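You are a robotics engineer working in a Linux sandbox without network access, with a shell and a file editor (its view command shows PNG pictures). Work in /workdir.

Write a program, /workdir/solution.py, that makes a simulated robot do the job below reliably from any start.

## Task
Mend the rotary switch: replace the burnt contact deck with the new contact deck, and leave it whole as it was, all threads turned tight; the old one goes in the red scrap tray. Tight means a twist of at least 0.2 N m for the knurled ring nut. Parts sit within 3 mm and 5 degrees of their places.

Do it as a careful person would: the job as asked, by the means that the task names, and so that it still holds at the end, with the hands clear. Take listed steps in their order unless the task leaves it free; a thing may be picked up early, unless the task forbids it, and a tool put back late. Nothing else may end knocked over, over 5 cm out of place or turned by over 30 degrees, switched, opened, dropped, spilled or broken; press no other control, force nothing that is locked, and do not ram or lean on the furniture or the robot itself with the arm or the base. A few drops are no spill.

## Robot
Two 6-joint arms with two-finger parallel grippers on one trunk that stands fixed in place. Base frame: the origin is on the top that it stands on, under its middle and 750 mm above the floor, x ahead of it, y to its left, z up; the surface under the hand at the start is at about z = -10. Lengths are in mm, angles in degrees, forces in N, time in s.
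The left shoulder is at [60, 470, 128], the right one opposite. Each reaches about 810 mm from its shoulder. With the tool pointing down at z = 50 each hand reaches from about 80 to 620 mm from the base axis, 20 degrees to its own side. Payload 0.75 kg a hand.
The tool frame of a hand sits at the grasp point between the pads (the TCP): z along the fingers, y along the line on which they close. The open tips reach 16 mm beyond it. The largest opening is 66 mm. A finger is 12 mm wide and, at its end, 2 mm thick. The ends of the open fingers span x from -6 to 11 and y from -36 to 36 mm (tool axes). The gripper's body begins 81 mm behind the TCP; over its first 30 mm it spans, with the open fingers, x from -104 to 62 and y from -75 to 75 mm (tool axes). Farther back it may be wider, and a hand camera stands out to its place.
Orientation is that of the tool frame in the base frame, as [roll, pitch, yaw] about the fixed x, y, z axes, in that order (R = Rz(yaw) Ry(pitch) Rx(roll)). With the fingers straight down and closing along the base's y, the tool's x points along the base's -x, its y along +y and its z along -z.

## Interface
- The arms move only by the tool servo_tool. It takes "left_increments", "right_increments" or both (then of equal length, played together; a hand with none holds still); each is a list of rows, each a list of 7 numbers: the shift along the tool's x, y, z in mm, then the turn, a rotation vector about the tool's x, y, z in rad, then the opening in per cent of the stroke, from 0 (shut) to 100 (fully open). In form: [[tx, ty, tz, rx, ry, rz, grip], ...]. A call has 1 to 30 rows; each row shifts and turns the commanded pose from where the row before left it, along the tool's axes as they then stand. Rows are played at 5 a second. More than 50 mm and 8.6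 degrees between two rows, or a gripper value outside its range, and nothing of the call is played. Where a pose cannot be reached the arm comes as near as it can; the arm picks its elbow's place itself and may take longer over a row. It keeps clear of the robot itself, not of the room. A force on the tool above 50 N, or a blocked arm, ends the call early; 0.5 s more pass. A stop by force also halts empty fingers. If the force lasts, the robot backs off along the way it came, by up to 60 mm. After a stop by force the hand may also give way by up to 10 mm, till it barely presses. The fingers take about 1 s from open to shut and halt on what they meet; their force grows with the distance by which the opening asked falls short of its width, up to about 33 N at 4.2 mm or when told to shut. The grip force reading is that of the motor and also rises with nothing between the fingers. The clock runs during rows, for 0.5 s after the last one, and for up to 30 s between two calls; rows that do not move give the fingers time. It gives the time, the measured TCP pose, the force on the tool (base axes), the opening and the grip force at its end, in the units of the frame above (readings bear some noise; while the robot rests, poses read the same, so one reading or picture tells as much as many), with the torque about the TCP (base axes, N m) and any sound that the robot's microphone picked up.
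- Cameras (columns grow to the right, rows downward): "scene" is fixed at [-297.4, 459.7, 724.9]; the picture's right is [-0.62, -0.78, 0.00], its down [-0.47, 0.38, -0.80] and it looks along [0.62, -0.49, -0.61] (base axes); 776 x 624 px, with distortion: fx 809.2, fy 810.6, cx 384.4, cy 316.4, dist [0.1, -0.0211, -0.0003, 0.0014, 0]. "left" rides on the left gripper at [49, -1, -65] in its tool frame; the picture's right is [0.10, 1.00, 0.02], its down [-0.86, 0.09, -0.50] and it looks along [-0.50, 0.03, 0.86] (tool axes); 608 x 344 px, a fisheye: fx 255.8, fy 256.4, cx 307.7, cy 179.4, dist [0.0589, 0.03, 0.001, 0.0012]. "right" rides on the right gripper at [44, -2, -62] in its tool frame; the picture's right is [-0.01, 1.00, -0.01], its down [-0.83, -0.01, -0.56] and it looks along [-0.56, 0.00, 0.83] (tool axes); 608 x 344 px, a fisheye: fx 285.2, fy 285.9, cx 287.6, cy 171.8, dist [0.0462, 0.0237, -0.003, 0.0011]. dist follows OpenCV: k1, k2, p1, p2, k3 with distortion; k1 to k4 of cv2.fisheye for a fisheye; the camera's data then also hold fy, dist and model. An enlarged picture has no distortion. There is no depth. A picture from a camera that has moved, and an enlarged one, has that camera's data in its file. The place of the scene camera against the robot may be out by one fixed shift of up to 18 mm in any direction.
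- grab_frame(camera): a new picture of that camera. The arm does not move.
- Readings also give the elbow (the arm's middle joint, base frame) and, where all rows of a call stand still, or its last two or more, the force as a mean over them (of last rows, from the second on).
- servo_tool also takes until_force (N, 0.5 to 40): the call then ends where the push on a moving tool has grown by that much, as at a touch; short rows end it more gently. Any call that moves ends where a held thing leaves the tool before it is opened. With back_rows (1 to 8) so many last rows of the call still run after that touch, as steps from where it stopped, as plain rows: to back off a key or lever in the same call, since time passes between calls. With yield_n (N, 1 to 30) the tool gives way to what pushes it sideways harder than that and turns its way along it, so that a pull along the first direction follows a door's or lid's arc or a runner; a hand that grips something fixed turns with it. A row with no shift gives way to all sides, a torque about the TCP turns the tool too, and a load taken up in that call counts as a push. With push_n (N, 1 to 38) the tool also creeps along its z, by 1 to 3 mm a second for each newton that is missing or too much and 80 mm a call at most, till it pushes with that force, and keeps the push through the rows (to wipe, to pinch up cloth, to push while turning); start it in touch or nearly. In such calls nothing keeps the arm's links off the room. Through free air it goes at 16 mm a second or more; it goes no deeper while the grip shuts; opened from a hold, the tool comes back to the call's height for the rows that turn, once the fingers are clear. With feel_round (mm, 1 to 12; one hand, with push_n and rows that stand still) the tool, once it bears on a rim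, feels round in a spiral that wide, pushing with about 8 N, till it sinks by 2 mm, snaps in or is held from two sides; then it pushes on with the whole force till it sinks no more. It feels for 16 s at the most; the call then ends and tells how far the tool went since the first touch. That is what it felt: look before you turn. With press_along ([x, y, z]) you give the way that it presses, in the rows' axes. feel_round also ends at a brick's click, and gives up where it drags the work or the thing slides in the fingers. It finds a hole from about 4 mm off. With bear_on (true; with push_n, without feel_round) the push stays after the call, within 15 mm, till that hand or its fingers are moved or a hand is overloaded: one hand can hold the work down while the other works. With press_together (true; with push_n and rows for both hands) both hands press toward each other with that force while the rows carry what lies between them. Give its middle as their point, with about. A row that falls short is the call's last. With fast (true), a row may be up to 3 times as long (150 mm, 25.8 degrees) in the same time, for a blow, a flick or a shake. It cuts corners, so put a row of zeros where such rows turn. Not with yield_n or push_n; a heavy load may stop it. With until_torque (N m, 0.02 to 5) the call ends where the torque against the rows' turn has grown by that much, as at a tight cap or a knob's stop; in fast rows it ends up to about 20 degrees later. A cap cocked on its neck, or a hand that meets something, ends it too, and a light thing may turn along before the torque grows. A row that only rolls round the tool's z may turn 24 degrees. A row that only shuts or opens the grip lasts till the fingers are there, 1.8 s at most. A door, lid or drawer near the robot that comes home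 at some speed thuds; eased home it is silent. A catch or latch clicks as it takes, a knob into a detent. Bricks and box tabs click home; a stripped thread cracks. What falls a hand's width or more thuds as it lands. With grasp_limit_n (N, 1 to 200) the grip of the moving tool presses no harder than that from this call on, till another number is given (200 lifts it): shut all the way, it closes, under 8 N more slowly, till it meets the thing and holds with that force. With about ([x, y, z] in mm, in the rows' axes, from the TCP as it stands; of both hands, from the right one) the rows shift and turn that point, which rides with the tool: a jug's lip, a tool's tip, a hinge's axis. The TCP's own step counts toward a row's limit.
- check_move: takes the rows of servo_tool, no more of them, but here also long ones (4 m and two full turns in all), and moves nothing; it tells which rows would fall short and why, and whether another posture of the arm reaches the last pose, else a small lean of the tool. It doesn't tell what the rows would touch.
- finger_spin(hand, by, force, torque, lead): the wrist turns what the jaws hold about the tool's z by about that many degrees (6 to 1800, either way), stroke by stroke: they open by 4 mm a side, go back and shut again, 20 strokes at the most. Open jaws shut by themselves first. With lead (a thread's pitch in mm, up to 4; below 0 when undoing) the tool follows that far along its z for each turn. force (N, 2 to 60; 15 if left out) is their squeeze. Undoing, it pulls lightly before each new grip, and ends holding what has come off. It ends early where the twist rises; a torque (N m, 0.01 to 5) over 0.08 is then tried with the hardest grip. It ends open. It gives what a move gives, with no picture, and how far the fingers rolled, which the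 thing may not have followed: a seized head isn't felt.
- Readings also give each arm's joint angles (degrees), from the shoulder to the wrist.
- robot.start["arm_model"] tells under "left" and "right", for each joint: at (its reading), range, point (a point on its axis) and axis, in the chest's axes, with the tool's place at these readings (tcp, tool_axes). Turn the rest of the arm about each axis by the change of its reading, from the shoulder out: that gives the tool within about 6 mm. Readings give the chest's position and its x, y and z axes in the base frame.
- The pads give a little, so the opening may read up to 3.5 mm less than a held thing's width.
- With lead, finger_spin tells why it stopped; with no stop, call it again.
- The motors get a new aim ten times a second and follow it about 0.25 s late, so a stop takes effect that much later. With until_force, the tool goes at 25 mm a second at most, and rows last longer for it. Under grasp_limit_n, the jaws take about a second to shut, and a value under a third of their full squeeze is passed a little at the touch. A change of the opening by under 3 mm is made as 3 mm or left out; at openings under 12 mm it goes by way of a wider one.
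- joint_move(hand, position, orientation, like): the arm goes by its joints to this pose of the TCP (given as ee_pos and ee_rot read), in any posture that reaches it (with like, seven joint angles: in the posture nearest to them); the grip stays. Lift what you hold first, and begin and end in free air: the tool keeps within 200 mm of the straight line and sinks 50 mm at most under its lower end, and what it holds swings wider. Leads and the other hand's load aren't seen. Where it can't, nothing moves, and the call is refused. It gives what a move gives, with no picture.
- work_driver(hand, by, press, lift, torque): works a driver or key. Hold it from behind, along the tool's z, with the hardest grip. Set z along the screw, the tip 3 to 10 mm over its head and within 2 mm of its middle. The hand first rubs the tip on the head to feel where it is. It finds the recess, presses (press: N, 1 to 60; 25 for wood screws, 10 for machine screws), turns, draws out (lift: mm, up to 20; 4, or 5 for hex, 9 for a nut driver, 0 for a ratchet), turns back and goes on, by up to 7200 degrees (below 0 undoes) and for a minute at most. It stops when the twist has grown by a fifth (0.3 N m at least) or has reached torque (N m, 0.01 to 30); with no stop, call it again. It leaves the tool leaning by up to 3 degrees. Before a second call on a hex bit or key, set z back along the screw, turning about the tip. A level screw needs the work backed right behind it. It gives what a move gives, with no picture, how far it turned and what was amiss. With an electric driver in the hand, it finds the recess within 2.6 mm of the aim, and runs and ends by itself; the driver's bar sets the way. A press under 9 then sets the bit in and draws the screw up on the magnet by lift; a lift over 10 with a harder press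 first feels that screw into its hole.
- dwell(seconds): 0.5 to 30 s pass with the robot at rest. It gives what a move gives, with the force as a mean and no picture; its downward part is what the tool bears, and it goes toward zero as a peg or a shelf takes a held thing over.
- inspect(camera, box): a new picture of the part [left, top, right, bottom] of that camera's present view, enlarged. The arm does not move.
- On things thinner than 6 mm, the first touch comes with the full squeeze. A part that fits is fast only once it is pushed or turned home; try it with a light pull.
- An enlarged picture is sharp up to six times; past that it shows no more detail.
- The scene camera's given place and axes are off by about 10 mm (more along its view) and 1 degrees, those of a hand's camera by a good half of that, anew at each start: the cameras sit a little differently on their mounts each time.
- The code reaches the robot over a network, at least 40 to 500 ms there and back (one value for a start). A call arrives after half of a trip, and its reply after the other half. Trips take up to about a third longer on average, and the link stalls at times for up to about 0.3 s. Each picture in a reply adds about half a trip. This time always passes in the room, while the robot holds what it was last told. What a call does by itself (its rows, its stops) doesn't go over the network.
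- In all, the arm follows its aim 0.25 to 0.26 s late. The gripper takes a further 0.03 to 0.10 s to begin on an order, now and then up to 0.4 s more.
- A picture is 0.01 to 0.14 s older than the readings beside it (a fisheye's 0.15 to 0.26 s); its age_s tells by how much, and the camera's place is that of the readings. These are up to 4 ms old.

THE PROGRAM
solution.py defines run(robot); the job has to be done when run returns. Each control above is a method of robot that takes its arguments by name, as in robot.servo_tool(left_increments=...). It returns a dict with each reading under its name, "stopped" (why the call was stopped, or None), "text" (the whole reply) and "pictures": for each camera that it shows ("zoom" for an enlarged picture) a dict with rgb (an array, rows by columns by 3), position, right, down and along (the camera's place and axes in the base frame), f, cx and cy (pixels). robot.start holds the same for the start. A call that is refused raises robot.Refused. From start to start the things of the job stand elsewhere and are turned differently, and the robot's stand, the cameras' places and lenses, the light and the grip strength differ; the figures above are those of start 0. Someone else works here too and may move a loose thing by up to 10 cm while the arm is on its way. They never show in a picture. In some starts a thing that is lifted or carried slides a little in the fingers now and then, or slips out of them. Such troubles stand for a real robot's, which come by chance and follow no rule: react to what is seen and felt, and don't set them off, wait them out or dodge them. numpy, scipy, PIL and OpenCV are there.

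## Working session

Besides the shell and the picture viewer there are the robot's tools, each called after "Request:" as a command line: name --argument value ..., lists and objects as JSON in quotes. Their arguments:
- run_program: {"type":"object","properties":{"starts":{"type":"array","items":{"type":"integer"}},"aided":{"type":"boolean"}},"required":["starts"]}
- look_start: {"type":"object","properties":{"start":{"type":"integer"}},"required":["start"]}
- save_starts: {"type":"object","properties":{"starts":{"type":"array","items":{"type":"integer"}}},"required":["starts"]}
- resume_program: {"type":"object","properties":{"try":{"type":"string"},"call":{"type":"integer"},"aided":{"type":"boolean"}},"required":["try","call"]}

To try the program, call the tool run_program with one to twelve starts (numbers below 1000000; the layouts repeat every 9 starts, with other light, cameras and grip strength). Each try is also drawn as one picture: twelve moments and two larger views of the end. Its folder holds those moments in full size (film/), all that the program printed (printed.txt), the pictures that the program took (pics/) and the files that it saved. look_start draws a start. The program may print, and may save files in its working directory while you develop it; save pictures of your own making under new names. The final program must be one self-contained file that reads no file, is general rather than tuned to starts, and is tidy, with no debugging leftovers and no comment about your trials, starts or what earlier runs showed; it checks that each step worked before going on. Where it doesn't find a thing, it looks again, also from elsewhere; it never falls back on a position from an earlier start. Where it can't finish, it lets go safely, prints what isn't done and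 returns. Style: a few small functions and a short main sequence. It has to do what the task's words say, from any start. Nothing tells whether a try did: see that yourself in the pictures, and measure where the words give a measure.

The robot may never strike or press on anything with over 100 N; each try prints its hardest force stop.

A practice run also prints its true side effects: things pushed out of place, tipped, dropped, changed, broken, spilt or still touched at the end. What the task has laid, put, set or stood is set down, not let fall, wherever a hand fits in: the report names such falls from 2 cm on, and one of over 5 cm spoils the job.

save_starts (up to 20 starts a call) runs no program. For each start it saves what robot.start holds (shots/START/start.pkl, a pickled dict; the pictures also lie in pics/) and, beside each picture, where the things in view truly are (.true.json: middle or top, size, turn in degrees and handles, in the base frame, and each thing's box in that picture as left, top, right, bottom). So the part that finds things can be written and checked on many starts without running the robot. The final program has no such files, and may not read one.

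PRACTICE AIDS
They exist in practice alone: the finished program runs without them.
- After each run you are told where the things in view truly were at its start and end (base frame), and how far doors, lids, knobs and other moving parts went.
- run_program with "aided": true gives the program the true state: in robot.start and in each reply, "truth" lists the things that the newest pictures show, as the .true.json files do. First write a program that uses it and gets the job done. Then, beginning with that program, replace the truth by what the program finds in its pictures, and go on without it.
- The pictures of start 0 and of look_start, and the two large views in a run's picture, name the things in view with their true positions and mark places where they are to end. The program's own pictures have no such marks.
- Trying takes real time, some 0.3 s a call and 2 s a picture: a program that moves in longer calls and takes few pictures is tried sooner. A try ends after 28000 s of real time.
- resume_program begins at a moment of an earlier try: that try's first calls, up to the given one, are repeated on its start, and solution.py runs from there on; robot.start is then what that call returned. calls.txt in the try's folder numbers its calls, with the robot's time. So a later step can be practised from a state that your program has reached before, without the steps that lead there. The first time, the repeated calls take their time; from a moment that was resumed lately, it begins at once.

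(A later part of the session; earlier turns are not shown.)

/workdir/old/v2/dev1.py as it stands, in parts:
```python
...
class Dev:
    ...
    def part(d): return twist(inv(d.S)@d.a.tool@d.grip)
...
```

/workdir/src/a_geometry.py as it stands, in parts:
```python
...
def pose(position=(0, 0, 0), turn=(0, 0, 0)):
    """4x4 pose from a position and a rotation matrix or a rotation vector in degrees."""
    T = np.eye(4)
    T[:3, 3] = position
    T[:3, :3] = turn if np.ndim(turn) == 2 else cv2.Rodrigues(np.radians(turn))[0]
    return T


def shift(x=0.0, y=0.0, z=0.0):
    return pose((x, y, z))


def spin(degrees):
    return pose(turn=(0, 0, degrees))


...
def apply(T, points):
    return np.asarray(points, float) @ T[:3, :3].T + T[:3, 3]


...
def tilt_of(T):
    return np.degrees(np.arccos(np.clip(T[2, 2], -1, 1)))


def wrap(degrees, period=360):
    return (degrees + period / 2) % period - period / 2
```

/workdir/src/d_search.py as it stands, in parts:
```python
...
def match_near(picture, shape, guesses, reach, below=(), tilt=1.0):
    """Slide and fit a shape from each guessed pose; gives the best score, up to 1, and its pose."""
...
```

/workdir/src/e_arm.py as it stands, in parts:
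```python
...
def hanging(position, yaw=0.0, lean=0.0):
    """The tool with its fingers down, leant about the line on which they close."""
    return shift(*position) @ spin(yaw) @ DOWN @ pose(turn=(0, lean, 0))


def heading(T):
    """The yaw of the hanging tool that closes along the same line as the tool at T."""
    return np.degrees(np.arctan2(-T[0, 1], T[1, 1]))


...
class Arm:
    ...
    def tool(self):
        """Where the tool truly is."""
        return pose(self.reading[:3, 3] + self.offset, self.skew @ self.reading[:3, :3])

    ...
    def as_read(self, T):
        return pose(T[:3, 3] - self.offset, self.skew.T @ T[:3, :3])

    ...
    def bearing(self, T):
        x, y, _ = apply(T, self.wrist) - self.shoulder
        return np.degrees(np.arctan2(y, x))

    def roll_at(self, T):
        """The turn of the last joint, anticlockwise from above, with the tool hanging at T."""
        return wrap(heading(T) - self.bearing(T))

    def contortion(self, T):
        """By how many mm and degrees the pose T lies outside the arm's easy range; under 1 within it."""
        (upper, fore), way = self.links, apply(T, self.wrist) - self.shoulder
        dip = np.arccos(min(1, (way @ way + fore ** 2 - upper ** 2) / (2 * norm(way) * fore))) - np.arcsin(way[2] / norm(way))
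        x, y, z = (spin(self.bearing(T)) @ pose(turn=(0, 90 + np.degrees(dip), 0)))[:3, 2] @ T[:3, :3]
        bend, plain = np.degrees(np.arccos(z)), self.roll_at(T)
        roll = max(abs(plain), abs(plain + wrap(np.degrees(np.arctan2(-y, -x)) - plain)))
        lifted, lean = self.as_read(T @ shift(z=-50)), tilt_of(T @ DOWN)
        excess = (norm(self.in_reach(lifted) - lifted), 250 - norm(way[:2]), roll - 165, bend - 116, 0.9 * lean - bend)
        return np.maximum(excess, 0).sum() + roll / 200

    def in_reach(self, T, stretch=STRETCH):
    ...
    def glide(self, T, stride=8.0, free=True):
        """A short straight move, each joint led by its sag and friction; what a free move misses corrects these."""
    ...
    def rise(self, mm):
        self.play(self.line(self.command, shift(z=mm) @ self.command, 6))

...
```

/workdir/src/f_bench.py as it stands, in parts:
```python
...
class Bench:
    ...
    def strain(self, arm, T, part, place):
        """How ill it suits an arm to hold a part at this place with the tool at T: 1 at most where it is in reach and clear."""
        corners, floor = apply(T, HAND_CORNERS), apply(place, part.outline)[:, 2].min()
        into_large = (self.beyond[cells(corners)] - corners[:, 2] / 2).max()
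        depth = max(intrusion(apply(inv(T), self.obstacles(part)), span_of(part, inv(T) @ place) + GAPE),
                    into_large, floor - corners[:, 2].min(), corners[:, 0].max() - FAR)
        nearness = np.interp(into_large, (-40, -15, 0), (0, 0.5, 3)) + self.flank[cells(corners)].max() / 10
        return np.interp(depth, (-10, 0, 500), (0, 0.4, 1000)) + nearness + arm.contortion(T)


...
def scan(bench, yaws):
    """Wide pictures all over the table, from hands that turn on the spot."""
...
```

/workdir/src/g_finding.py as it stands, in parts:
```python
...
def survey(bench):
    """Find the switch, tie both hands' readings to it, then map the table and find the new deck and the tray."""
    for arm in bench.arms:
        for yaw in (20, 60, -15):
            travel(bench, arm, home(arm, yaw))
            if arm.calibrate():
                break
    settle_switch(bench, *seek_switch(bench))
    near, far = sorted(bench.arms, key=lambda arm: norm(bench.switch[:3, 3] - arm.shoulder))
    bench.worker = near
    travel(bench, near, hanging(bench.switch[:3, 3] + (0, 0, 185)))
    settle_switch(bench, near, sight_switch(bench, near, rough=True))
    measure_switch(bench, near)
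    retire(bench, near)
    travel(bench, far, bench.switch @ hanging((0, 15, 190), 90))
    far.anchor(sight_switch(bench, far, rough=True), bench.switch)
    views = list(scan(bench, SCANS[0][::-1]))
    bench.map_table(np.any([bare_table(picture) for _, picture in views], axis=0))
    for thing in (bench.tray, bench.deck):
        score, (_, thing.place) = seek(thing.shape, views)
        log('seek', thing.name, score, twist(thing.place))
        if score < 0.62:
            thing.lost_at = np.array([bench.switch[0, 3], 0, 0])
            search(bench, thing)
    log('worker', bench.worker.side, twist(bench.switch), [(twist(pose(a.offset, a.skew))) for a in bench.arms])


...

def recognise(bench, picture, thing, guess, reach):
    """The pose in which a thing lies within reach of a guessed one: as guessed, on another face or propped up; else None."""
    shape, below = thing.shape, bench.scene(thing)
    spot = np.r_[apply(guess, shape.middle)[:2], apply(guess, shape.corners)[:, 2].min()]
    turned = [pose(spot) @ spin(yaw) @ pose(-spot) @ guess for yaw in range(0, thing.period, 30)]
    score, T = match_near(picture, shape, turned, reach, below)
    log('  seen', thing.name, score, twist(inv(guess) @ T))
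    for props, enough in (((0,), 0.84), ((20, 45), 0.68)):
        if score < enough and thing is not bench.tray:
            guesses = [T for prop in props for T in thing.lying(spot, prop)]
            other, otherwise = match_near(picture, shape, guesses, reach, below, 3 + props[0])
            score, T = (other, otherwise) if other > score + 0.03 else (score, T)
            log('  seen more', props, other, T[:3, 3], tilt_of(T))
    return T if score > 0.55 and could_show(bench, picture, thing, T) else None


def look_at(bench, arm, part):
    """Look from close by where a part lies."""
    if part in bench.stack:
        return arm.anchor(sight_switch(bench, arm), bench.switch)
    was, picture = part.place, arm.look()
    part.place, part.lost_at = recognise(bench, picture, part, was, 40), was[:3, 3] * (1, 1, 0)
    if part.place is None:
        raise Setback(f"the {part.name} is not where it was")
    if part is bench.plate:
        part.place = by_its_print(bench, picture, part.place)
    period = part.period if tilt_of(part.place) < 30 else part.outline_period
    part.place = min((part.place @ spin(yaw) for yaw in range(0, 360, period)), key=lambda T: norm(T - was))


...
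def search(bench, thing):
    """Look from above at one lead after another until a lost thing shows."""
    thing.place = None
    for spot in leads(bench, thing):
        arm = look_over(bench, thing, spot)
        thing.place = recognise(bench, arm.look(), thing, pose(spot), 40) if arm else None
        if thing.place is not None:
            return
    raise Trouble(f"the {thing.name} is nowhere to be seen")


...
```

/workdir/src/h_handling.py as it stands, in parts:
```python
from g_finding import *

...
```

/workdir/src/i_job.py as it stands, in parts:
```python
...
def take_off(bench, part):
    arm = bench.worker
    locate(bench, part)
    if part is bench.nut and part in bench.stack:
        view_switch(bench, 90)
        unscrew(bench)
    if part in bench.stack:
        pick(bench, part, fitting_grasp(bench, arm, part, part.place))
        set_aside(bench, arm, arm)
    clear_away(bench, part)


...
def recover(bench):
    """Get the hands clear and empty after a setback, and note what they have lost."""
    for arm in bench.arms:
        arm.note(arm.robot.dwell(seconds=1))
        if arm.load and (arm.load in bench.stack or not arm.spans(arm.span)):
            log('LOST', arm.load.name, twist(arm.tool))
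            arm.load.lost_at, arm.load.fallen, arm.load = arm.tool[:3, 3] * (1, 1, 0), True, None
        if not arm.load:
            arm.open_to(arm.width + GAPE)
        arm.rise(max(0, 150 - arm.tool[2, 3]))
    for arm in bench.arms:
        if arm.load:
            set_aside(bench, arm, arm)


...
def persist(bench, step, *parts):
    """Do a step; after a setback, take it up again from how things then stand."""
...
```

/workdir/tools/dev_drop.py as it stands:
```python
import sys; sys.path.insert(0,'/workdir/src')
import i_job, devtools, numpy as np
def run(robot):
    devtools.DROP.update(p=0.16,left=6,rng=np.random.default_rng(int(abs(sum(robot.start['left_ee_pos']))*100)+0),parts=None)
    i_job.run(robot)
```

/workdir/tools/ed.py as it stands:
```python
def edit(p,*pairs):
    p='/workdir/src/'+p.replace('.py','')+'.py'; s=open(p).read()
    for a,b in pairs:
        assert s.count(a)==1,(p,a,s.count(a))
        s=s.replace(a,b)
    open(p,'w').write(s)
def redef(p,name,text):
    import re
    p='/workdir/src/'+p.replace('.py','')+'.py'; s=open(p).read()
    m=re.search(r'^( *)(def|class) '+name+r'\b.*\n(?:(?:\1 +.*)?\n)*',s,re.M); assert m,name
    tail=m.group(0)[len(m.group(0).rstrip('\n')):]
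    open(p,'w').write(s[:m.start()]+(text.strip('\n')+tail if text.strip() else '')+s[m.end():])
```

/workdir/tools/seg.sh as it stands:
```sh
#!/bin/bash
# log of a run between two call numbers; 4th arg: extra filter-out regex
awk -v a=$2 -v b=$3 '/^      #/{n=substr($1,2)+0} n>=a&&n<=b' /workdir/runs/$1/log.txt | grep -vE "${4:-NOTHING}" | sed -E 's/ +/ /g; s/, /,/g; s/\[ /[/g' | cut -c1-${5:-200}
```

```bash
cd /workdir && grep -a "^worker\|^measure\|^seek" runs/048_start111/log.txt | cut -c1-250; tools/seg.sh 048_start111 102 114 "picture" 230; tools/seg.sh 048_start111 128 135 "picture" 230;  grep -a "gripped\|^pick" runs/048_start111/log.txt | cut -c1-100 | head -30
```

```text
measure 1.02 -0.93 [0.19 0.44 0.65 0.48 0.4 ]
seek scrap tray 0.91 [ 336.61 -129.1     3.53    0.19   -0.88   82.18]
seek new deck 0.81 [115.17 -10.15  -0.86   0.16  -0.08 -70.27]
worker right [ 301.29   36.22    0.     -0.     -0.   -101.65] [array([ 2.65, 20.41,  6.53,  4.14, -0.36, -0.17]), array([ 0.24,  1.07,  6.59, -1.65,  2.56, -0.91])]
 #102 r t158.7 n2 [294.1,34.9,130.8] [-177.0,-2.7,-10.7] F [4.0,11.1,-2.8] M [0.1,-0.1,-0.01] w 40.9
 glide [-0.12 -0.67 -0.09 0.26 0.2 -0.35] miss [-0.04 -1.57 -2.96 0.48 -0. 0.19] [0.01 -0.04 -0.49 0.11 0.07 0.18] lead [-0.08 -1.26 1.26 0.39 -0.92 0.08 0.15 1.09 0.59 0.13 0.26 0.12]
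 switch 0.79 [0.07 -0. 0.61 0.19 -0.04 0.32]
 #105 r t161.0 n2 [293.4,36.2,127.7] [-176.8,-2.8,-10.7] F [7.9,14.2,4.5] M [-0.3,0.18,0.01] w 40.9
 glide [0.13 -0.16 0.6 -0.1 -0.9 0.02] miss [0.37 -0.39 -1.71 0.24 0.1 -0.13] [-0.01 -0.15 -0.05 -0.04 -0.05 -0.14] lead [-0.09 -1.26 1.24 0.38 -0.94 0.01 0.15 1.09 0.58 0.13 0.27 0.12]
 #106 r t161.9 n1 [293.3,37.0,126.4] [-176.7,-2.8,-10.7] F [8.2,15.8,5.2] M [-0.31,0.21,0.03] w 27.1
 #107 r t162.9 n2 [293.4,35.9,118.6] [-176.8,-3.0,-10.6] F [10.8,25.8,4.1] M [-0.29,0.2,-0.03] w 27.1
 glide [-0.04 -0.37 1.57 -0.06 -1.36 -0.13] miss [0.4 -0.76 -3.06 0.23 -0.1 -0.01] [-0.06 -0.01 -0.57 0.16 0.38 -0.11] lead [-0.11 -1.26 1.01 0.44 -0.78 -0.03 0.16 1.09 0.56 0.12 0.25 0.12]
 #108 r t163.9 n2 [293.2,36.3,118.7] [-176.6,-2.9,-10.6] F [0.2,1.6,-1.8] M [0.13,-0.18,-0.05] w 27.1
 glide [-0.06 -0.01 -0.57 0.16 0.38 -0.11] miss [0.66 -0.41 -2.97 0.03 0. -0.02] [-0.05 0.09 -0.74 0.01 0.61 -0.09] lead [-0.13 -1.26 0.69 0.45 -0.52 -0.07 0.16 1.09 0.71 0.12 0.34 0.12]
 #109 r t164.9 n2 [294.6,36.2,122.5] [-176.4,-2.9,-10.7] F [-3.9,-7.6,-7.1] M [0.28,-0.19,-0.05] w 27.1
 glide [-0.05 0.09 -0.74 0.01 0.61 -0.09] miss [-0.93 -0.03 0.74 -0.16 -0. -0.12] [0.11 0.13 -0.09 -0.04 0.12 -0.01] lead [-0.09 -1.26 0.65 0.43 -0.48 -0.07 0.15 1.09 0.72 0.12 0.35 0.12]
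 #110 r t165.9 n2 [293.9,34.9,114.0] [-177.0,-2.8,-10.6] F [9.1,21.9,3.8] M [-0.29,0.19,0.01] w 27.1
 #111 r t166.7 n1 [293.7,35.0,112.4] [-176.9,-2.8,-10.6] F [9.5,20.4,3.5] M [-0.32,0.2,-0.01] w 27.1
 creep [299.29 35.19 118.78] [9.5 20.4 3.5] 7.0
 #112 r t167.6 n1 [293.6,34.7,108.7] [-177.0,-2.8,-10.6] F [10.8,22.3,3.0] M [-0.3,0.19,0.05] w 27.1
 creep [299.19 34.89 115.08] [10.8 22.3 3. ] 5.25
 #113 r t168.6 n1 [293.8,36.3,107.7] [-176.6,-2.9,-10.5] F [5.8,13.2,-0.9] M [-0.15,0.22,0.02] w 19.1
 gripped 19.1 12.71 [-0.09 -0.12 -4.02 0.03 0.01 0.08]
SETBACK the fingers missed the knob
STEP take_off knob
 #128 r t188.7 n2 [302.3,34.5,127.0] [178.0,2.2,169.4] F [6.9,16.1,3.7] M [-0.26,0.23,0.0] w 41.2
 glide [-0.02 0.12 0.99 -0.24 -0.78 0.02] miss [-0.64 0.32 -2.47 -0.12 0.05 0.04] [-0.08 0.09 -0.64 0.08 0.45 -0.05] lead [-0.19 -0.82 -0.03 0.34 -0.06 0.05 0.16 1.16 0.67 0.11 0.33 0.14]
 #129 r t189.7 n2 [302.7,35.2,131.1] [177.7,2.2,169.4] F [-5.5,-9.0,-7.3] M [0.35,-0.09,-0.01] w 41.2
 glide [-0.08 0.09 -0.64 0.08 0.45 -0.05] miss [-0.22 -0.59 1.58 0.18 0.05 0.04] [-0.04 0.03 0.25 0.01 -0.08 0.01] lead [-0.21 -0.82 0.08 0.34 -0.1 0.05 0.16 1.16 0.64 0.11 0.32 0.14]
 #130 r t190.7 n1 [302.7,35.0,134.8] [177.6,2.3,169.3] F [-6.9,-13.3,-7.5] M [0.35,-0.11,-0.03] w 27.3
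 #131 r t192.0 n4 [303.9,33.4,109.7] [177.9,2.0,169.2] F [12.3,26.4,3.3] M [-0.35,0.03,0.03] w 27.3
 glide [-0.06 -0.65 5.61 0.09 -4.65 0.03] miss [1.16 1.09 -2.08 -0.02 -0.14 -0.17] [0.2 0.17 -0.71 -0.14 0.49 0.02] lead [-0.11 -0.82 -0.26 0.28 0.14 0.05 0.15 1.16 0.6 0.11 0.29 0.14]
 #132 r t193.0 n2 [303.2,35.7,117.5] [177.2,2.2,169.2] F [-6.4,-13.7,-5.4] M [0.38,-0.08,0.04] w 27.3
 glide [0.2 0.17 -0.71 -0.14 0.49 0.02] miss [0.33 -1.39 5.65 0.68 0.06 -0.16] [0.02 0.34 0.44 -0.11 -0.11 -0.11] lead [-0.1 -0.59 -0.08 0.23 0.09 -0.02 0.16 1.16 0.56 0.12 0.28 0.14]
 #133 r t194.2 n2 [303.0,35.2,110.5] [178.0,2.2,169.3] F [-3.7,-8.8,1.1] M [0.08,-0.03,-0.01] w 27.3
 glide [0.02 0.34 0.44 -0.11 -0.11 -0.11] miss [-0.04 -0.54 -1.3 -0.12 0.06 -0.06] [-0.05 -0.3 0.32 0.09 -0.12 -0.1 ] lead [-0.12 -0.73 0.06 0.27 0.04 -0.06 0.16 1.13 0.58 0.11 0.29 0.14]
 #134 r t195.4 n1 [302.8,34.6,107.6] [178.4,2.1,169.3] F [-5.1,-11.7,0.5] M [-0.26,0.22,0.0] w 19.1
 gripped 19.1 12.71 [-0.07 0.01 -4.18 -0.52 -0.04 -0.06]
SETBACK the fingers missed the knob
STEP take_off knob
pick right knob -90.0 0.0 3.32 [ 301.29   36.22   84.6    -0.     -0.   -101.65]
  gripped 19.1 12.71 [-0.09 -0.12 -4.02  0.03  0.01  0.08]
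pick right knob 90.0 0.0 0.57 [ 301.29   36.22   84.6    -0.     -0.   -101.65]
  gripped 19.1 12.71 [-0.07  0.01 -4.18 -0.52 -0.04 -0.06]
pick right knob -90.0 0.0 3.29 [ 301.29   36.22   84.6    -0.     -0.   -101.65]
  gripped 19.1 12.71 [-1.6  -0.01 -3.87 -0.17  0.05  0.  ]
pick right knob 90.0 0.0 0.57 [ 301.29   36.22   84.6    -0.     -0.   -101.65]
  gripped 12.0 12.71 [-0.94  0.03 -0.06  0.1   0.01  0.25]
pick right ring nut 180.0 0.0 0.26 [ 300.68   35.93   81.17    0.14   -0.15 -101.05]
  gripped 25.4 27.04 [-1.23  0.34 -1.58  0.11 -0.1   0.34]
pick right scale plate 180.0 0.0 0.1 [ 301.29   36.22   64.97   -0.     -0.   -101.65]
  gripped 53.1 55.16 [ 0.71 -0.38 -4.84 -0.36  0.07  0.21]
pick right scale plate 180.0 0.0 0.13 [300.76  35.57  66.45  -0.15  -0.61 -95.89]
  gripped 52.7 55.16 [-0.2   0.38 -2.06  0.13  0.16  0.09]
pick right burnt deck 180.0 0.0 0.1 [ 301.29   36.22   49.67   -0.     -0.   -101.65]
  gripped 43.9 45.52 [-0.24  0.24  0.18 -0.15  0.13 -0.03]
pick left new deck -0.0 20.0 1.49 [115.17 -10.15  -0.86   0.16  -0.08 -70.27]
  gripped 43.9 45.52 [ 0.62  0.05  0.45  0.09 -0.11 -0.06]
pick right new deck 180.0 0.0 0.17 [180.52  42.64   0.64  -0.22  -0.28 -75.21]
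  gripped 43.9 45.52 [ 1.03 -5.79 -1.09  0.48 -0.27  0.97]
pick left scale plate -0.0 0.0 0.24 [414.63  78.59   1.3    0.12  -0.36 -19.53]
  gripped 53.1 55.16 [ 0.2   1.3   2.22 -0.32  0.18 -0.24]
pick right scale plate 180.0 0.0 0.17 [179.    46.75   0.71  -0.22  -0.03 -75.72]
  gripped 53.3 55.16 [-0.46 -5.35  3.06  0.53 -0.06  1.04]
pick right ring nut 180.0 0.0 0.22 [ 226.94 -234.63    3.59   -0.33   -0.14 -119.91]
  gripped 25.0 27.04 [ 1.46 -5.65  3.85  0.89  0.6   0.06]
pick right ring nut -60.0 0.0 6.33 [ 280.58  -51.55   -2.35    0.09   -0.29 -179.82]
  gripped 25.2 27.51 [ 0.67 -4.34  4.51  0.48 -0.1   0.18]
pick right ring nut 180.0 0.0 0.26 [ 301.32   35.52   80.18    0.16    0.01 -101.91]
  gripped 25.0 27.04 [ 1.   -0.57 -2.93 -0.19  0.53 -0.04]
```

```bash
cd /workdir && for s in 112 119; do grep -a "LOST burnt\|^pick.*burnt\|^put_down.*burnt" runs/048_start$s/log.txt | cut -c1-100; echo; done; cat runs/04[4578]_*/log.txt | grep -a "gripped 1[0-9]" | awk '{gsub(/[][]/," "); printf "%s ", $6}' | tr ' ' '\n' | sort -n | awk '{a[NR]=$1} END{print NR, a[1],a[2],a[3],a[4],a[5],a[6],a[7], a[int(NR/2)], a[NR-2],a[NR-1],a[NR]}'; python - <<'E'
import glob,re
# final score of each recognise call, and what followed
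rows=[]
for f in sorted(glob.glob('/workdir/runs/0[34]*/log.txt')):
    if int(f.split('/')[-2][:3])<36: continue
    L=[l for l in open(f,errors='ignore') if re.match(r'  seen|lead|pick|SETBACK|  gripped|STEP|put_down',l)]
    i=0; ctx='look'
    while i<len(L):
        l=L[i]
        if l.startswith('lead'): ctx='search'
        elif l.startswith('  seen') and 'more' not in l:
            name=re.match(r'  seen ([a-z ]+) ',l).group(1); sc=[float(re.search(r' (-?[\d.]+|-inf) \[',l).group(1))]
            while i+1<len(L) and 'seen more' in L[i+1]: i+=1; sc.append(float(re.search(r'\) (-?[\d.]+|-inf) \[',L[i]).group(1)))
            nxt=next((x for x in L[i+1:] if re.match('lead|SETBACK|  gripped|put_down|STEP',x)),'')
            rows.append((ctx,max(sc),name,nxt.strip()[:38] if 'SETB' in nxt else nxt.split()[0] if nxt else '',f.split('/')[-2])); ctx='look'
        i+=1
for c in('look','search'):
    print(c,len([r for r in rows if r[0]==c]))
    for r in sorted(r for r in rows if r[0]==c and .42<r[1]<.68): print('  ',*r[1:])
E
```

```text
pick left burnt deck -0.0 0.0 0.08 [236.62  94.86  51.41   0.     0.   -76.12]
put_down left burnt deck [251.96 -28.01   0.12  -0.25   0.2  -74.79] 0.3
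pick right burnt deck 180.0 0.0 0.27 [253.   -30.13   0.79  -0.42  -0.03 -74.64]
LOST burnt deck [235.24 -24.71  38.5  167.04 -66.94   0.95]
pick right burnt deck 180.0 0.0 0.79 [239.9  -28.4    4.07   0.28  -1.05 -45.56]
put_down right burnt deck [ 364.9  -169.84    4.     -0.     -0.   -179.2 ] 0.0
LOST burnt deck [ 367.04 -169.01  149.4     0.95 -178.94    1.03]
pick right burnt deck 180.0 0.0 0.75 [ 357.66 -195.33    2.01    0.11    0.41  -77.34]
put_down right burnt deck [ 364.98 -169.66    4.     -0.     -0.   -178.98] 0.0

pick right burnt deck 180.0 0.0 0.12 [ 311.84  -23.52   49.31   -0.     -0.   -103.72]
LOST burnt deck [ 312.72  -19.36  125.73  111.01 -141.11    0.53]
pick right burnt deck 180.0 0.0 0.11 [ 311.18  -23.13   50.52    1.16   -1.23 -103.55]
LOST burnt deck [ 312.28  -19.89  168.28 -111.1   141.5    -0.23]
pick left burnt deck -0.0 0.0 0.24 [362.66  81.83   1.75   0.08   0.19 -79.64]
put_down left burnt deck [168.03 -27.99   0.1    0.22  -0.17 -75.17] 0.26
pick right burnt deck 180.0 0.0 0.18 [169.4  -28.49   0.49  -0.33  -0.43 -75.07]
LOST burnt deck [ 272.09 -357.21  167.82   17.92 -178.9    -0.21]
pick right burnt deck -90.0 0.0 1.7 [ 212.68 -179.91   10.91   28.98   -0.08 -141.86]
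put_down right burnt deck [ 179.99  -64.01    0.05   -0.16   -0.04 -149.7 ] 0.13
LOST burnt deck [ 211.09 -179.81  154.42 -159.91   82.14    0.27]
pick right burnt deck -90.0 0.0 1.63 [ 216.27 -188.88   12.66   42.64    4.35 -160.31]
put_down right burnt deck [ 179.78  -64.06    0.68   -2.47   -0.32 -164.73] 1.71
pick right burnt deck 180.0 0.0 0.33 [ 178.31  -65.69    1.68   -2.35   -1.49 -164.91]
put_down right burnt deck [ 244.58 -361.48    4.     -0.     -0.   -168.77] 0.0

86 -4.18 -4.02 -3.87 -3.83 -2.41 -2.31 -2.23 -0.75 1.15 1.19 1.3
look 926
   0.43 ring nut SETBACK the ring nut is not where it w 048_start118
   0.54 ring nut SETBACK the ring nut is not where it w 048_start119
   0.54 ring nut SETBACK the ring nut is not where it w 048_start119
   0.57 ring nut SETBACK the ring nut is not where it w 048_start119
   0.58 ring nut gripped 048_start119
   0.59 ring nut SETBACK the ring nut is not where it w 048_start119
   0.59 ring nut gripped 048_start119
   0.62 new deck SETBACK the new deck calls for another 040_start46
   0.63 new deck gripped 040_start46
   0.63 new deck gripped 040_start46
   0.64 new deck gripped 040_start47
   0.64 ring nut gripped 040_start45
   0.64 ring nut gripped 040_start45
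   0.65 burnt deck gripped 040_start45
   0.65 burnt deck gripped 040_start45
   0.65 new deck gripped 040_start47
   0.65 new deck gripped 040_start47
   0.65 new deck gripped 040_start47
   0.65 new deck gripped 040_start47
   0.65 new deck gripped 040_start47
   0.65 ring nut gripped 040_start45
   0.66 burnt deck gripped 048_start117
   0.66 burnt deck gripped 048_start117
   0.66 new deck SETBACK the new deck calls for another 040_start46
   0.66 new deck gripped 040_start47
   0.66 ring nut SETBACK the ring nut calls for another 048_start118
   0.67 burnt deck gripped 047_start4004
   0.67 new deck SETBACK the new deck calls for another 040_start46
   0.67 new deck SETBACK the new deck calls for another 040_start46
   0.67 new deck SETBACK the new deck calls for another 040_start46
   0.67 new deck SETBACK the new deck calls for another 040_start46
   0.67 new deck SETBACK the new deck calls for another 040_start46
   0.67 new deck gripped 040_start46
   0.67 new deck gripped 040_start47
   0.67 new deck gripped 040_start47
   0.67 new deck gripped 040_start47
   0.67 new deck gripped 041_start46
   0.67 new deck gripped 041_start46
search 215
   0.43 burnt deck lead 048_start115
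   0.43 ring nut lead 048_start118
   0.43 ring nut lead 048_start118
   0.43 ring nut lead 048_start118
   0.43 ring nut lead 048_start118
   0.43 ring nut lead 048_start118
   0.44 burnt deck lead 048_start114
   0.44 burnt deck lead 048_start114
   0.45 burnt deck lead 048_start114
   0.45 ring nut lead 048_start118
   0.46 burnt deck lead 048_start114
   0.47 new deck lead 040_start48
   0.5 burnt deck lead 048_start114
   0.5 burnt deck lead 048_start114
   0.52 ring nut lead 048_start118
   0.55 knob lead 048_start114
   0.58 ring nut SETBACK the ring nut is not where it w 048_start118
   0.59 ring nut SETBACK the ring nut is not where it w 048_start118
   0.6 ring nut SETBACK the ring nut is not where it w 048_start118
   0.64 ring nut gripped 048_start119
   0.65 burnt deck gripped 040_start45
   0.66 ring nut SETBACK the ring nut calls for another 048_start118
   0.66 ring nut SETBACK the ring nut is not where it w 048_start119
   0.67 burnt deck gripped 048_start117
```

```bash
cd /workdir/tools && python - <<'E'
from ed import *
redef('e_arm','contortion','''
    def contortion(self, T):
        """By how many mm and degrees the pose T lies outside the arm's easy range; under 1 within it."""
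        (upper, fore), way = self.links, apply(self.as_read(T), self.wrist) - self.shoulder
        dip = np.arccos(min(1, (way @ way + fore ** 2 - upper ** 2) / (2 * norm(way) * fore))) - np.arcsin(way[2] / norm(way))
        x, y, z = (spin(self.bearing(T)) @ pose(turn=(0, 90 + np.degrees(dip), 0)))[:3, 2] @ T[:3, :3]
        bend, plain = np.degrees(np.arccos(z)), self.roll_at(T)
        roll = max(abs(plain), abs(plain + wrap(np.degrees(np.arctan2(-y, -x)) - plain)))
        excess = (norm(way) - STRETCH, 250 - norm(way[:2]), roll - 165, 3 * (bend - 120), 0.9 * tilt_of(T @ DOWN) - bend)
        return np.maximum(excess, 0).sum() + roll / 200
''')
edit('f_bench',("""        return np.interp(depth, (-10, 0, 500), (0, 0.4, 1000)) + nearness + arm.contortion(T)
""","""        contortion = max(arm.contortion(T), arm.contortion(T @ shift(z=-55)))
        return np.interp(depth, (-10, 0, 500), (0, 0.4, 1000)) + nearness + contortion
"""))
edit('i_job',("""        arm.rise(max(0, 150 - arm.tool[2, 3]))
""","""        arm.glide(hanging((*arm.tool[:2, 3], max(150, arm.tool[2, 3])), heading(arm.tool)), 6, free=False)
"""),
("""    if part is bench.nut and part in bench.stack:
""","""    if part is bench.nut and part in bench.stack and not part.fallen:
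"""))
edit('g_finding',("def recognise(bench, picture, thing, guess, reach):","def recognise(bench, picture, thing, guess, least):"),
('''"""The pose in which a thing lies within reach of a guessed one: as guessed, on another face or propped up; else None."""''',
 '''"""The pose in which a thing lies near a guessed one: as guessed, on another face or propped up. None under the least score."""'''),
("match_near(picture, shape, turned, reach, below)","match_near(picture, shape, turned, 40, below)"),
("match_near(picture, shape, guesses, reach, below, 3 + props[0])","match_near(picture, shape, guesses, 40, below, 3 + props[0])"),
("score > 0.55 and could_show","score > least and could_show"),
("recognise(bench, picture, part, was, 40)","recognise(bench, picture, part, was, 0.49)"),
("thing, pose(spot), 40)","thing, pose(spot), 0.61)"),
("""    bench.worker = near
""",""),
("""    views = list(scan(bench, SCANS[0][::-1]))
""","""    bench.worker = min(bench.arms, key=lambda arm: norm(arm.as_read(bench.switch)[:3, 3] - arm.shoulder))
    views = list(scan(bench, SCANS[0][::-1]))
"""))
E
grep -n "rise(" ../src/*.py; cat > resume_body.py <<'E'
recover(bench)
persist(bench,*steps[i])
persist(bench,stand_down)
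E
```

```text
../src/e_arm.py:220:    def rise(self, mm):
../src/h_handling.py:150:    arm.rise(bench.knob.entry - apply(bench.stack.pop(part), part.outline)[:, 2].min())
```

Request:
resume_program --try "048_start113" --call 560 --aided true

```text
start 113: the program ran to its end; ended at 1225 s after 223 calls; force stops 0; side effects: none; picture: runs/050_start113/film.png
truly, at the start (base frame, mm): new contact deck middle [133.0, -4.0, 2.0], turned -87.0 degrees; scale plate middle [298.0, 71.0, 64.0], turned -86.0 degrees; knurled ring nut middle [298.0, 71.0, 75.0], turned -127.0 degrees; pointer knob middle [298.0, 71.0, 94.0], turned -86.0 degrees; burnt contact deck middle [298.0, 71.0, 52.0], turned -86.0 degrees; red scrap tray top [392.0, -260.0, -2.0], turned -68.0 degrees; switch leaflet middle [498.0, 184.0, 132.0], turned -69.0 degrees; red scrap tray middle [392.0, -260.0, 5.0], turned -68.0 degrees
truly, at the end (base frame, mm): new contact deck middle [297.0, 71.0, 52.0], turned -87.0 degrees; scale plate middle [235.0, 225.0, -2.0], turned -60.0 degrees; knurled ring nut middle [172.0, 155.0, -1.0], turned -176.0 degrees; pointer knob middle [317.0, 158.0, 4.0], turned 135.0 degrees; burnt contact deck middle [392.0, -259.0, 6.0], turned -159.0 degrees; red scrap tray top [392.0, -260.0, -2.0], turned -68.0 degrees; red scrap tray middle [392.0, -260.0, 5.0], turned -68.0 degrees; switch leaflet middle [498.0, 184.0, 132.0], turned -69.0 degrees
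resuming 048_start113 560
```

```bash
cd /workdir/tools && export OMP_NUM_THREADS=1 OPENBLAS_NUM_THREADS=1; python synth.py 0 110 > /tmp/synth.txt; sed -E 's/[0-9.]+ down burnt deck \[[^]]*\]//' /tmp/synth.txt | grep -E "n[0-9]+ +[|0-9]" ; awk '{print $11}' /tmp/synth.txt | sort | uniq -c; cd ..; sed -i 's/p=0.16,left=6/p=0.10,left=4/' tools/dev_drop.py; cp tools/dev_drop.py solution.py
```

```text
34 S 262,74,-112 D 263,-80,-173 T 384,-279,-87 L -44,198,-0 l n16 3.1 pick new deck l t45
35 S 362,2,-112 D 108,-213,29 T 364,-362,-81 L -94,213,-2 l n14 9.6 pick knob l t0
101 S 357,2,-77 D 212,-149,152 T 437,-288,-57 L -84,265,8 l n14 7.5 pick knob l t0
     24 n12
     50 n14
     36 n16
```

Request:
run_program --starts '[120,121,122,123,124,125,126,127,128]' --aided true

```text
start 120: the program ran to its end; ended at 1224 s after 845 calls; force stops 0; side effects: none; picture: runs/051_start120/film.png
truly, at the start (base frame, mm): new contact deck middle [114.0, -14.0, 5.0], turned -70.0 degrees; scale plate middle [305.0, 25.0, 65.0], turned -102.0 degrees; knurled ring nut middle [305.0, 25.0, 75.0], turned 155.0 degrees; pointer knob middle [306.0, 25.0, 94.0], turned -102.0 degrees; burnt contact deck middle [305.0, 25.0, 54.0], turned -102.0 degrees; red scrap tray top [335.0, -136.0, 2.0], turned -99.0 degrees; red scrap tray middle [335.0, -136.0, 10.0], turned -99.0 degrees; switch leaflet middle [592.0, 64.0, 121.0], turned -100.0 degrees
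truly, at the end (base frame, mm): new contact deck middle [305.0, 24.0, 54.0], turned -103.0 degrees; scale plate middle [305.0, 24.0, 65.0], turned -103.0 degrees; knurled ring nut middle [305.0, 25.0, 75.0], turned -126.0 degrees; pointer knob middle [306.0, 25.0, 94.0], turned -102.0 degrees; burnt contact deck middle [338.0, -137.0, 9.0], turned 171.0 degrees; red scrap tray top [335.0, -136.0, 2.0], turned -99.0 degrees; red scrap tray middle [335.0, -136.0, 10.0], turned -99.0 degrees; switch leaflet middle [592.0, 64.0, 121.0], turned -100.0 degrees
Setback in trying to take off the knob: the knob has slipped from the fingers.
Setback in trying to take off the ring nut: the ring nut has slipped from the fingers.
Setback in trying to take off the scale plate: the scale plate has slipped from the fingers.
Setback in trying to put on the new deck: the new deck has slipped from the fingers.
The ring nut took a twist of 0.41 N m.
Setback in trying to put on the knob: the knob calls for another grasp.
Setback in trying to put on the knob: the knob calls for another grasp.
The switch is mended.

start 121: the program ran to its end; ended at 1487 s after 883 calls; force stops 0; side effects: wr burnt was dropped, not set down; picture: runs/051_start121/film.png
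truly, at the start (base frame, mm): new contact deck middle [176.0, -25.0, 2.0], turned -53.0 degrees; scale plate middle [240.0, 93.0, 66.0], turned -76.0 degrees; knurled ring nut middle [240.0, 93.0, 77.0], turned 163.0 degrees; pointer knob middle [240.0, 94.0, 97.0], turned -76.0 degrees; burnt contact deck middle [240.0, 93.0, 54.0], turned -76.0 degrees; red scrap tray top [369.0, -160.0, -2.0], turned -91.0 degrees; switch leaflet middle [440.0, 226.0, 132.0], turned -71.0 degrees; red scrap tray middle [369.0, -160.0, 5.0], turned -91.0 degrees
truly, at the end (base frame, mm): new contact deck middle [239.0, 94.0, 54.0], turned -77.0 degrees; scale plate middle [239.0, 94.0, 66.0], turned -77.0 degrees; knurled ring nut middle [240.0, 93.0, 76.0], turned 140.0 degrees; pointer knob middle [240.0, 94.0, 97.0], turned -76.0 degrees; burnt contact deck middle [365.0, -171.0, 6.0], turned 178.0 degrees; red scrap tray top [369.0, -160.0, -2.0], turned -91.0 degrees; switch leaflet middle [440.0, 226.0, 132.0], turned -71.0 degrees; red scrap tray middle [369.0, -160.0, 5.0], turned -91.0 degrees
Setback in trying to take off the scale plate: the scale plate has slipped from the fingers.
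Setback in trying to scrap the burnt deck: the burnt deck has slipped from the fingers.
Setback in trying to scrap the burnt deck: the burnt deck has slipped from the fingers.
Setback in trying to scrap the burnt deck: the burnt deck has slipped from the fingers.
The ring nut took a twist of 0.46 N m.
Setback in trying to put on the knob: the knob is not where it was.
The switch is mended.

start 122: the program ran to its end; ended at 1236 s after 826 calls; force stops 0; side effects: none; picture: runs/051_start122/film.png
truly, at the start (base frame, mm): new contact deck middle [133.0, -4.0, 2.0], turned -87.0 degrees; scale plate middle [298.0, 71.0, 64.0], turned -86.0 degrees; knurled ring nut middle [298.0, 71.0, 75.0], turned -127.0 degrees; pointer knob middle [298.0, 71.0, 94.0], turned -86.0 degrees; burnt contact deck middle [298.0, 71.0, 52.0], turned -86.0 degrees; red scrap tray top [392.0, -260.0, -2.0], turned -68.0 degrees; switch leaflet middle [498.0, 184.0, 132.0], turned -69.0 degrees; red scrap tray middle [392.0, -260.0, 5.0], turned -68.0 degrees
truly, at the end (base frame, mm): new contact deck middle [298.0, 72.0, 52.0], turned -86.0 degrees; scale plate middle [297.0, 72.0, 64.0], turned -84.0 degrees; knurled ring nut middle [298.0, 71.0, 74.0], turned -53.0 degrees; pointer knob middle [298.0, 71.0, 94.0], turned -86.0 degrees; burnt contact deck middle [384.0, -262.0, 6.0], turned -160.0 degrees; red scrap tray top [392.0, -260.0, -2.0], turned -68.0 degrees; red scrap tray middle [392.0, -260.0, 5.0], turned -68.0 degrees; switch leaflet middle [498.0, 184.0, 132.0], turned -69.0 degrees
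Setback in trying to take off the scale plate: the scale plate has slipped from the fingers.
Setback in trying to take off the scale plate: the scale plate has slipped from the fingers.
Setback in trying to scrap the burnt deck: the burnt deck has slipped from the fingers.
Setback in trying to scrap the burnt deck: the burnt deck has slipped from the fingers.
Setback in trying to put on the new deck: the new deck is not where it was.
The ring nut took a twist of 0.38 N m.
The switch is mended.

start 123: the program ran to its end; ended at 1208 s after 862 calls; force stops 0; side effects: none; picture: runs/051_start123/film.png
truly, at the start (base frame, mm): new contact deck middle [200.0, -137.0, 4.0], turned -80.0 degrees; scale plate middle [310.0, 11.0, 64.0], turned -101.0 degrees; knurled ring nut middle [310.0, 11.0, 73.0], turned 38.0 degrees; pointer knob middle [311.0, 11.0, 93.0], turned -101.0 degrees; burnt contact deck middle [310.0, 11.0, 52.0], turned -101.0 degrees; red scrap tray top [435.0, -273.0, 0.0], turned -128.0 degrees; switch leaflet middle [477.0, 76.0, 134.0], turned -100.0 degrees; red scrap tray middle [435.0, -273.0, 8.0], turned -128.0 degrees
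truly, at the end (base frame, mm): new contact deck middle [310.0, 10.0, 52.0], turned -101.0 degrees; scale plate middle [311.0, 10.0, 64.0], turned -102.0 degrees; knurled ring nut middle [310.0, 11.0, 73.0], turned -169.0 degrees; pointer knob middle [311.0, 11.0, 93.0], turned -101.0 degrees; burnt contact deck middle [436.0, -273.0, 8.0], turned 142.0 degrees; red scrap tray top [435.0, -273.0, 0.0], turned -128.0 degrees; red scrap tray middle [435.0, -273.0, 8.0], turned -128.0 degrees; switch leaflet middle [477.0, 76.0, 134.0], turned -100.0 degrees
Setback in trying to put on the new deck: the new deck has slipped from the fingers.
Setback in trying to put on the new deck: the new deck has slipped from the fingers.
Setback in trying to put on the new deck: the new deck is not where it was.
Setback in trying to screw on the ring nut: the ring nut has slipped from the fingers.
Setback in trying to screw on the ring nut: the ring nut has slipped from the fingers.
The ring nut took a twist of 0.47 N m.
The switch is mended.

start 124: the program ran to its end; ended at 2346 s after 1179 calls; force stops 0; side effects: wr burnt was dropped, not set down; picture: runs/051_start124/film.png
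truly, at the start (base frame, mm): new contact deck middle [119.0, -58.0, 4.0], turned -100.0 degrees; scale plate middle [326.0, 17.0, 65.0], turned -100.0 degrees; knurled ring nut middle [326.0, 17.0, 76.0], turned 168.0 degrees; pointer knob middle [327.0, 17.0, 94.0], turned -100.0 degrees; burnt contact deck middle [326.0, 17.0, 53.0], turned -100.0 degrees; red scrap tray top [364.0, -237.0, 0.0], turned -105.0 degrees; switch leaflet middle [506.0, 65.0, 134.0], turned -98.0 degrees; red scrap tray middle [364.0, -237.0, 8.0], turned -105.0 degrees
truly, at the end (base frame, mm): new contact deck middle [416.0, 132.0, 20.0], turned -97.0 degrees; scale plate middle [150.0, 188.0, 1.0], turned -75.0 degrees; knurled ring nut middle [307.0, 186.0, 2.0], turned -169.0 degrees; pointer knob middle [237.0, 139.0, 9.0], turned -150.0 degrees; burnt contact deck middle [362.0, -239.0, 8.0], turned 165.0 degrees; red scrap tray top [364.0, -238.0, 0.0], turned -105.0 degrees; red scrap tray middle [364.0, -238.0, 8.0], turned -105.0 degrees; switch leaflet middle [506.0, 65.0, 134.0], turned -98.0 degrees
Setback in trying to take off the ring nut: the ring nut has slipped from the fingers.
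Setback in trying to scrap the burnt deck: the burnt deck has slipped from the fingers.
Setback in trying to put on the new deck: the new deck has slipped from the fingers.
Setback in trying to put on the new deck: the new deck is not where it was.
Setback in trying to put on the new deck: the new deck is not where it was.
Setback in trying to put on the new deck: the new deck is not where it was.
Setback in trying to put on the new deck: the new deck is not where it was.
Setback in trying to put on the new deck: the new deck is not where it was.
Setback in trying to put on the new deck: the new deck is not where it was.
Setback in trying to put on the new deck: the new deck is not where it was.
Setback in trying to put on the new deck: the new deck is not where it was.
Setback in trying to put on the new deck: the new deck is not where it was.
Stopped: every try to put on the new deck has failed. Still to do: put on the new deck, put on the scale plate, screw on the ring nut, put on the knob.

start 125: the program ran to its end; ended at 1105 s after 790 calls; force stops 0; side effects: wr burnt was dropped, not set down; picture: runs/051_start125/film.png
truly, at the start (base frame, mm): new contact deck middle [248.0, -45.0, 1.0], turned -114.0 degrees; scale plate middle [292.0, 84.0, 61.0], turned -87.0 degrees; knurled ring nut middle [292.0, 84.0, 72.0], turned -58.0 degrees; pointer knob middle [293.0, 84.0, 90.0], turned -87.0 degrees; burnt contact deck middle [292.0, 84.0, 49.0], turned -87.0 degrees; red scrap tray top [411.0, -163.0, -3.0], turned -88.0 degrees; red scrap tray middle [411.0, -163.0, 5.0], turned -88.0 degrees; switch leaflet middle [485.0, 187.0, 122.0], turned -78.0 degrees
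truly, at the end (base frame, mm): new contact deck middle [292.0, 84.0, 49.0], turned -87.0 degrees; scale plate middle [292.0, 84.0, 61.0], turned -87.0 degrees; knurled ring nut middle [292.0, 84.0, 70.0], turned -12.0 degrees; pointer knob middle [293.0, 84.0, 90.0], turned -87.0 degrees; burnt contact deck middle [413.0, -158.0, 5.0], turned -177.0 degrees; red scrap tray top [411.0, -163.0, -3.0], turned -88.0 degrees; switch leaflet middle [485.0, 187.0, 122.0], turned -78.0 degrees; red scrap tray middle [411.0, -163.0, 5.0], turned -88.0 degrees
Setback in trying to scrap the burnt deck: the burnt deck has slipped from the fingers.
Setback in trying to put on the scale plate: the scale plate has slipped from the fingers.
Setback in trying to put on the scale plate: the scale plate has slipped from the fingers.
The ring nut took a twist of 0.48 N m.
The switch is mended.

start 126: the program ran to its end; ended at 737 s after 445 calls; force stops 0; side effects: none; picture: runs/051_start126/film.png
truly, at the start (base frame, mm): new contact deck middle [193.0, -26.0, -2.0], turned -24.0 degrees; scale plate middle [300.0, 106.0, 60.0], turned -82.0 degrees; knurled ring nut middle [300.0, 106.0, 71.0], turned -3.0 degrees; pointer knob middle [301.0, 106.0, 90.0], turned -82.0 degrees; burnt contact deck middle [300.0, 106.0, 48.0], turned -82.0 degrees; red scrap tray top [287.0, -186.0, -6.0], turned -86.0 degrees; switch leaflet middle [494.0, 223.0, 114.0], turned -85.0 degrees; red scrap tray middle [287.0, -186.0, 1.0], turned -86.0 degrees
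truly, at the end (base frame, mm): new contact deck middle [193.0, -26.0, -2.0], turned -24.0 degrees; scale plate middle [301.0, 106.0, 60.0], turned -82.0 degrees; knurled ring nut middle [167.0, 144.0, -4.0], turned -69.0 degrees; pointer knob middle [250.0, 236.0, 3.0], turned -135.0 degrees; burnt contact deck middle [300.0, 106.0, 48.0], turned -82.0 degrees; red scrap tray top [287.0, -186.0, -6.0], turned -86.0 degrees; red scrap tray middle [287.0, -186.0, 1.0], turned -86.0 degrees; switch leaflet middle [494.0, 223.0, 114.0], turned -85.0 degrees
Setback in trying to scrap the burnt deck: the switch doesn't look as it should.
Setback in trying to scrap the burnt deck: the fingers missed the burnt deck.
Setback in trying to scrap the burnt deck: the fingers missed the burnt deck.
Setback in trying to scrap the burnt deck: the fingers missed the burnt deck.
Setback in trying to scrap the burnt deck: the fingers missed the burnt deck.
Setback in trying to scrap the burnt deck: the fingers missed the burnt deck.
Setback in trying to scrap the burnt deck: the fingers missed the burnt deck.
Setback in trying to scrap the burnt deck: the fingers missed the burnt deck.
Setback in trying to scrap the burnt deck: the fingers missed the burnt deck.
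Setback in trying to scrap the burnt deck: the switch doesn't look as it should.
Stopped: every try to scrap the burnt deck has failed. Still to do: scrap the burnt deck, put on the new deck, put on the scale plate, screw on the ring nut, put on the knob.

start 127: the program ran to its end; ended at 1583 s after 930 calls; force stops 0; side effects: none; picture: runs/051_start127/film.png
truly, at the start (base frame, mm): new contact deck middle [185.0, -53.0, 2.0], turned -48.0 degrees; scale plate middle [296.0, 90.0, 61.0], turned -84.0 degrees; knurled ring nut middle [296.0, 90.0, 72.0], turned -5.0 degrees; pointer knob middle [297.0, 90.0, 90.0], turned -84.0 degrees; burnt contact deck middle [296.0, 90.0, 50.0], turned -84.0 degrees; red scrap tray top [277.0, -198.0, -2.0], turned -100.0 degrees; red scrap tray middle [277.0, -198.0, 6.0], turned -100.0 degrees; switch leaflet middle [552.0, 61.0, 122.0], turned -89.0 degrees
truly, at the end (base frame, mm): new contact deck middle [296.0, 90.0, 50.0], turned -84.0 degrees; scale plate middle [296.0, 89.0, 61.0], turned -84.0 degrees; knurled ring nut middle [296.0, 90.0, 71.0], turned -32.0 degrees; pointer knob middle [297.0, 90.0, 90.0], turned -85.0 degrees; burnt contact deck middle [276.0, -197.0, 5.0], turned 171.0 degrees; red scrap tray top [277.0, -198.0, -2.0], turned -100.0 degrees; red scrap tray middle [277.0, -198.0, 6.0], turned -100.0 degrees; switch leaflet middle [552.0, 61.0, 122.0], turned -89.0 degrees
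Setback in trying to take off the scale plate: the scale plate has slipped from the fingers.
Setback in trying to put on the scale plate: the scale plate calls for another grasp.
Setback in trying to put on the scale plate: the scale plate has slipped from the fingers.
Setback in trying to put on the scale plate: the scale plate calls for another grasp.
Setback in trying to put on the scale plate: the scale plate has slipped from the fingers.
Setback in trying to put on the scale plate: the scale plate calls for another grasp.
The ring nut took a twist of 0.41 N m.
The switch is mended.

start 128: the program ran to its end; ended at 1236 s after 832 calls; force stops 0; side effects: none; picture: runs/051_start128/film.png
truly, at the start (base frame, mm): new contact deck middle [242.0, -172.0, -1.0], turned -74.0 degrees; scale plate middle [307.0, -19.0, 60.0], turned -104.0 degrees; knurled ring nut middle [307.0, -19.0, 70.0], turned -162.0 degrees; pointer knob middle [308.0, -19.0, 89.0], turned -104.0 degrees; burnt contact deck middle [307.0, -19.0, 48.0], turned -104.0 degrees; red scrap tray top [246.0, -361.0, -5.0], turned -79.0 degrees; red scrap tray middle [246.0, -361.0, 2.0], turned -79.0 degrees
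truly, at the end (base frame, mm): new contact deck middle [308.0, -19.0, 48.0], turned -104.0 degrees; scale plate middle [307.0, -20.0, 63.0], turned -112.0 degrees; knurled ring nut middle [153.0, -110.0, -4.0], turned -155.0 degrees; pointer knob middle [348.0, -217.0, 4.0], turned -90.0 degrees; burnt contact deck middle [242.0, -347.0, 3.0], turned 11.0 degrees; red scrap tray top [246.0, -361.0, -5.0], turned -79.0 degrees; red scrap tray middle [246.0, -361.0, 2.0], turned -79.0 degrees; switch leaflet middle [533.0, 47.0, 132.0], turned -95.0 degrees
Setback in trying to put on the new deck: the new deck has slipped from the fingers.
Setback in trying to put on the new deck: the new deck has slipped from the fingers.
Setback in trying to put on the scale plate: the scale plate has slipped from the fingers.
Setback in trying to put on the scale plate: the switch doesn't look as it should.
Setback in trying to put on the scale plate: the switch doesn't look as it should.
Setback in trying to put on the scale plate: the switch doesn't look as it should.
Setback in trying to put on the scale plate: the switch doesn't look as it should.
Setback in trying to put on the scale plate: the switch doesn't look as it should.
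Setback in trying to put on the scale plate: the switch doesn't look as it should.
Setback in trying to put on the scale plate: the switch doesn't look as it should.
Setback in trying to put on the scale plate: the switch doesn't look as it should.
Setback in trying to put on the scale plate: the switch doesn't look as it should.
Stopped: every try to put on the scale plate has failed. Still to do: put on the scale plate, screw on the ring nut, put on the knob.
```

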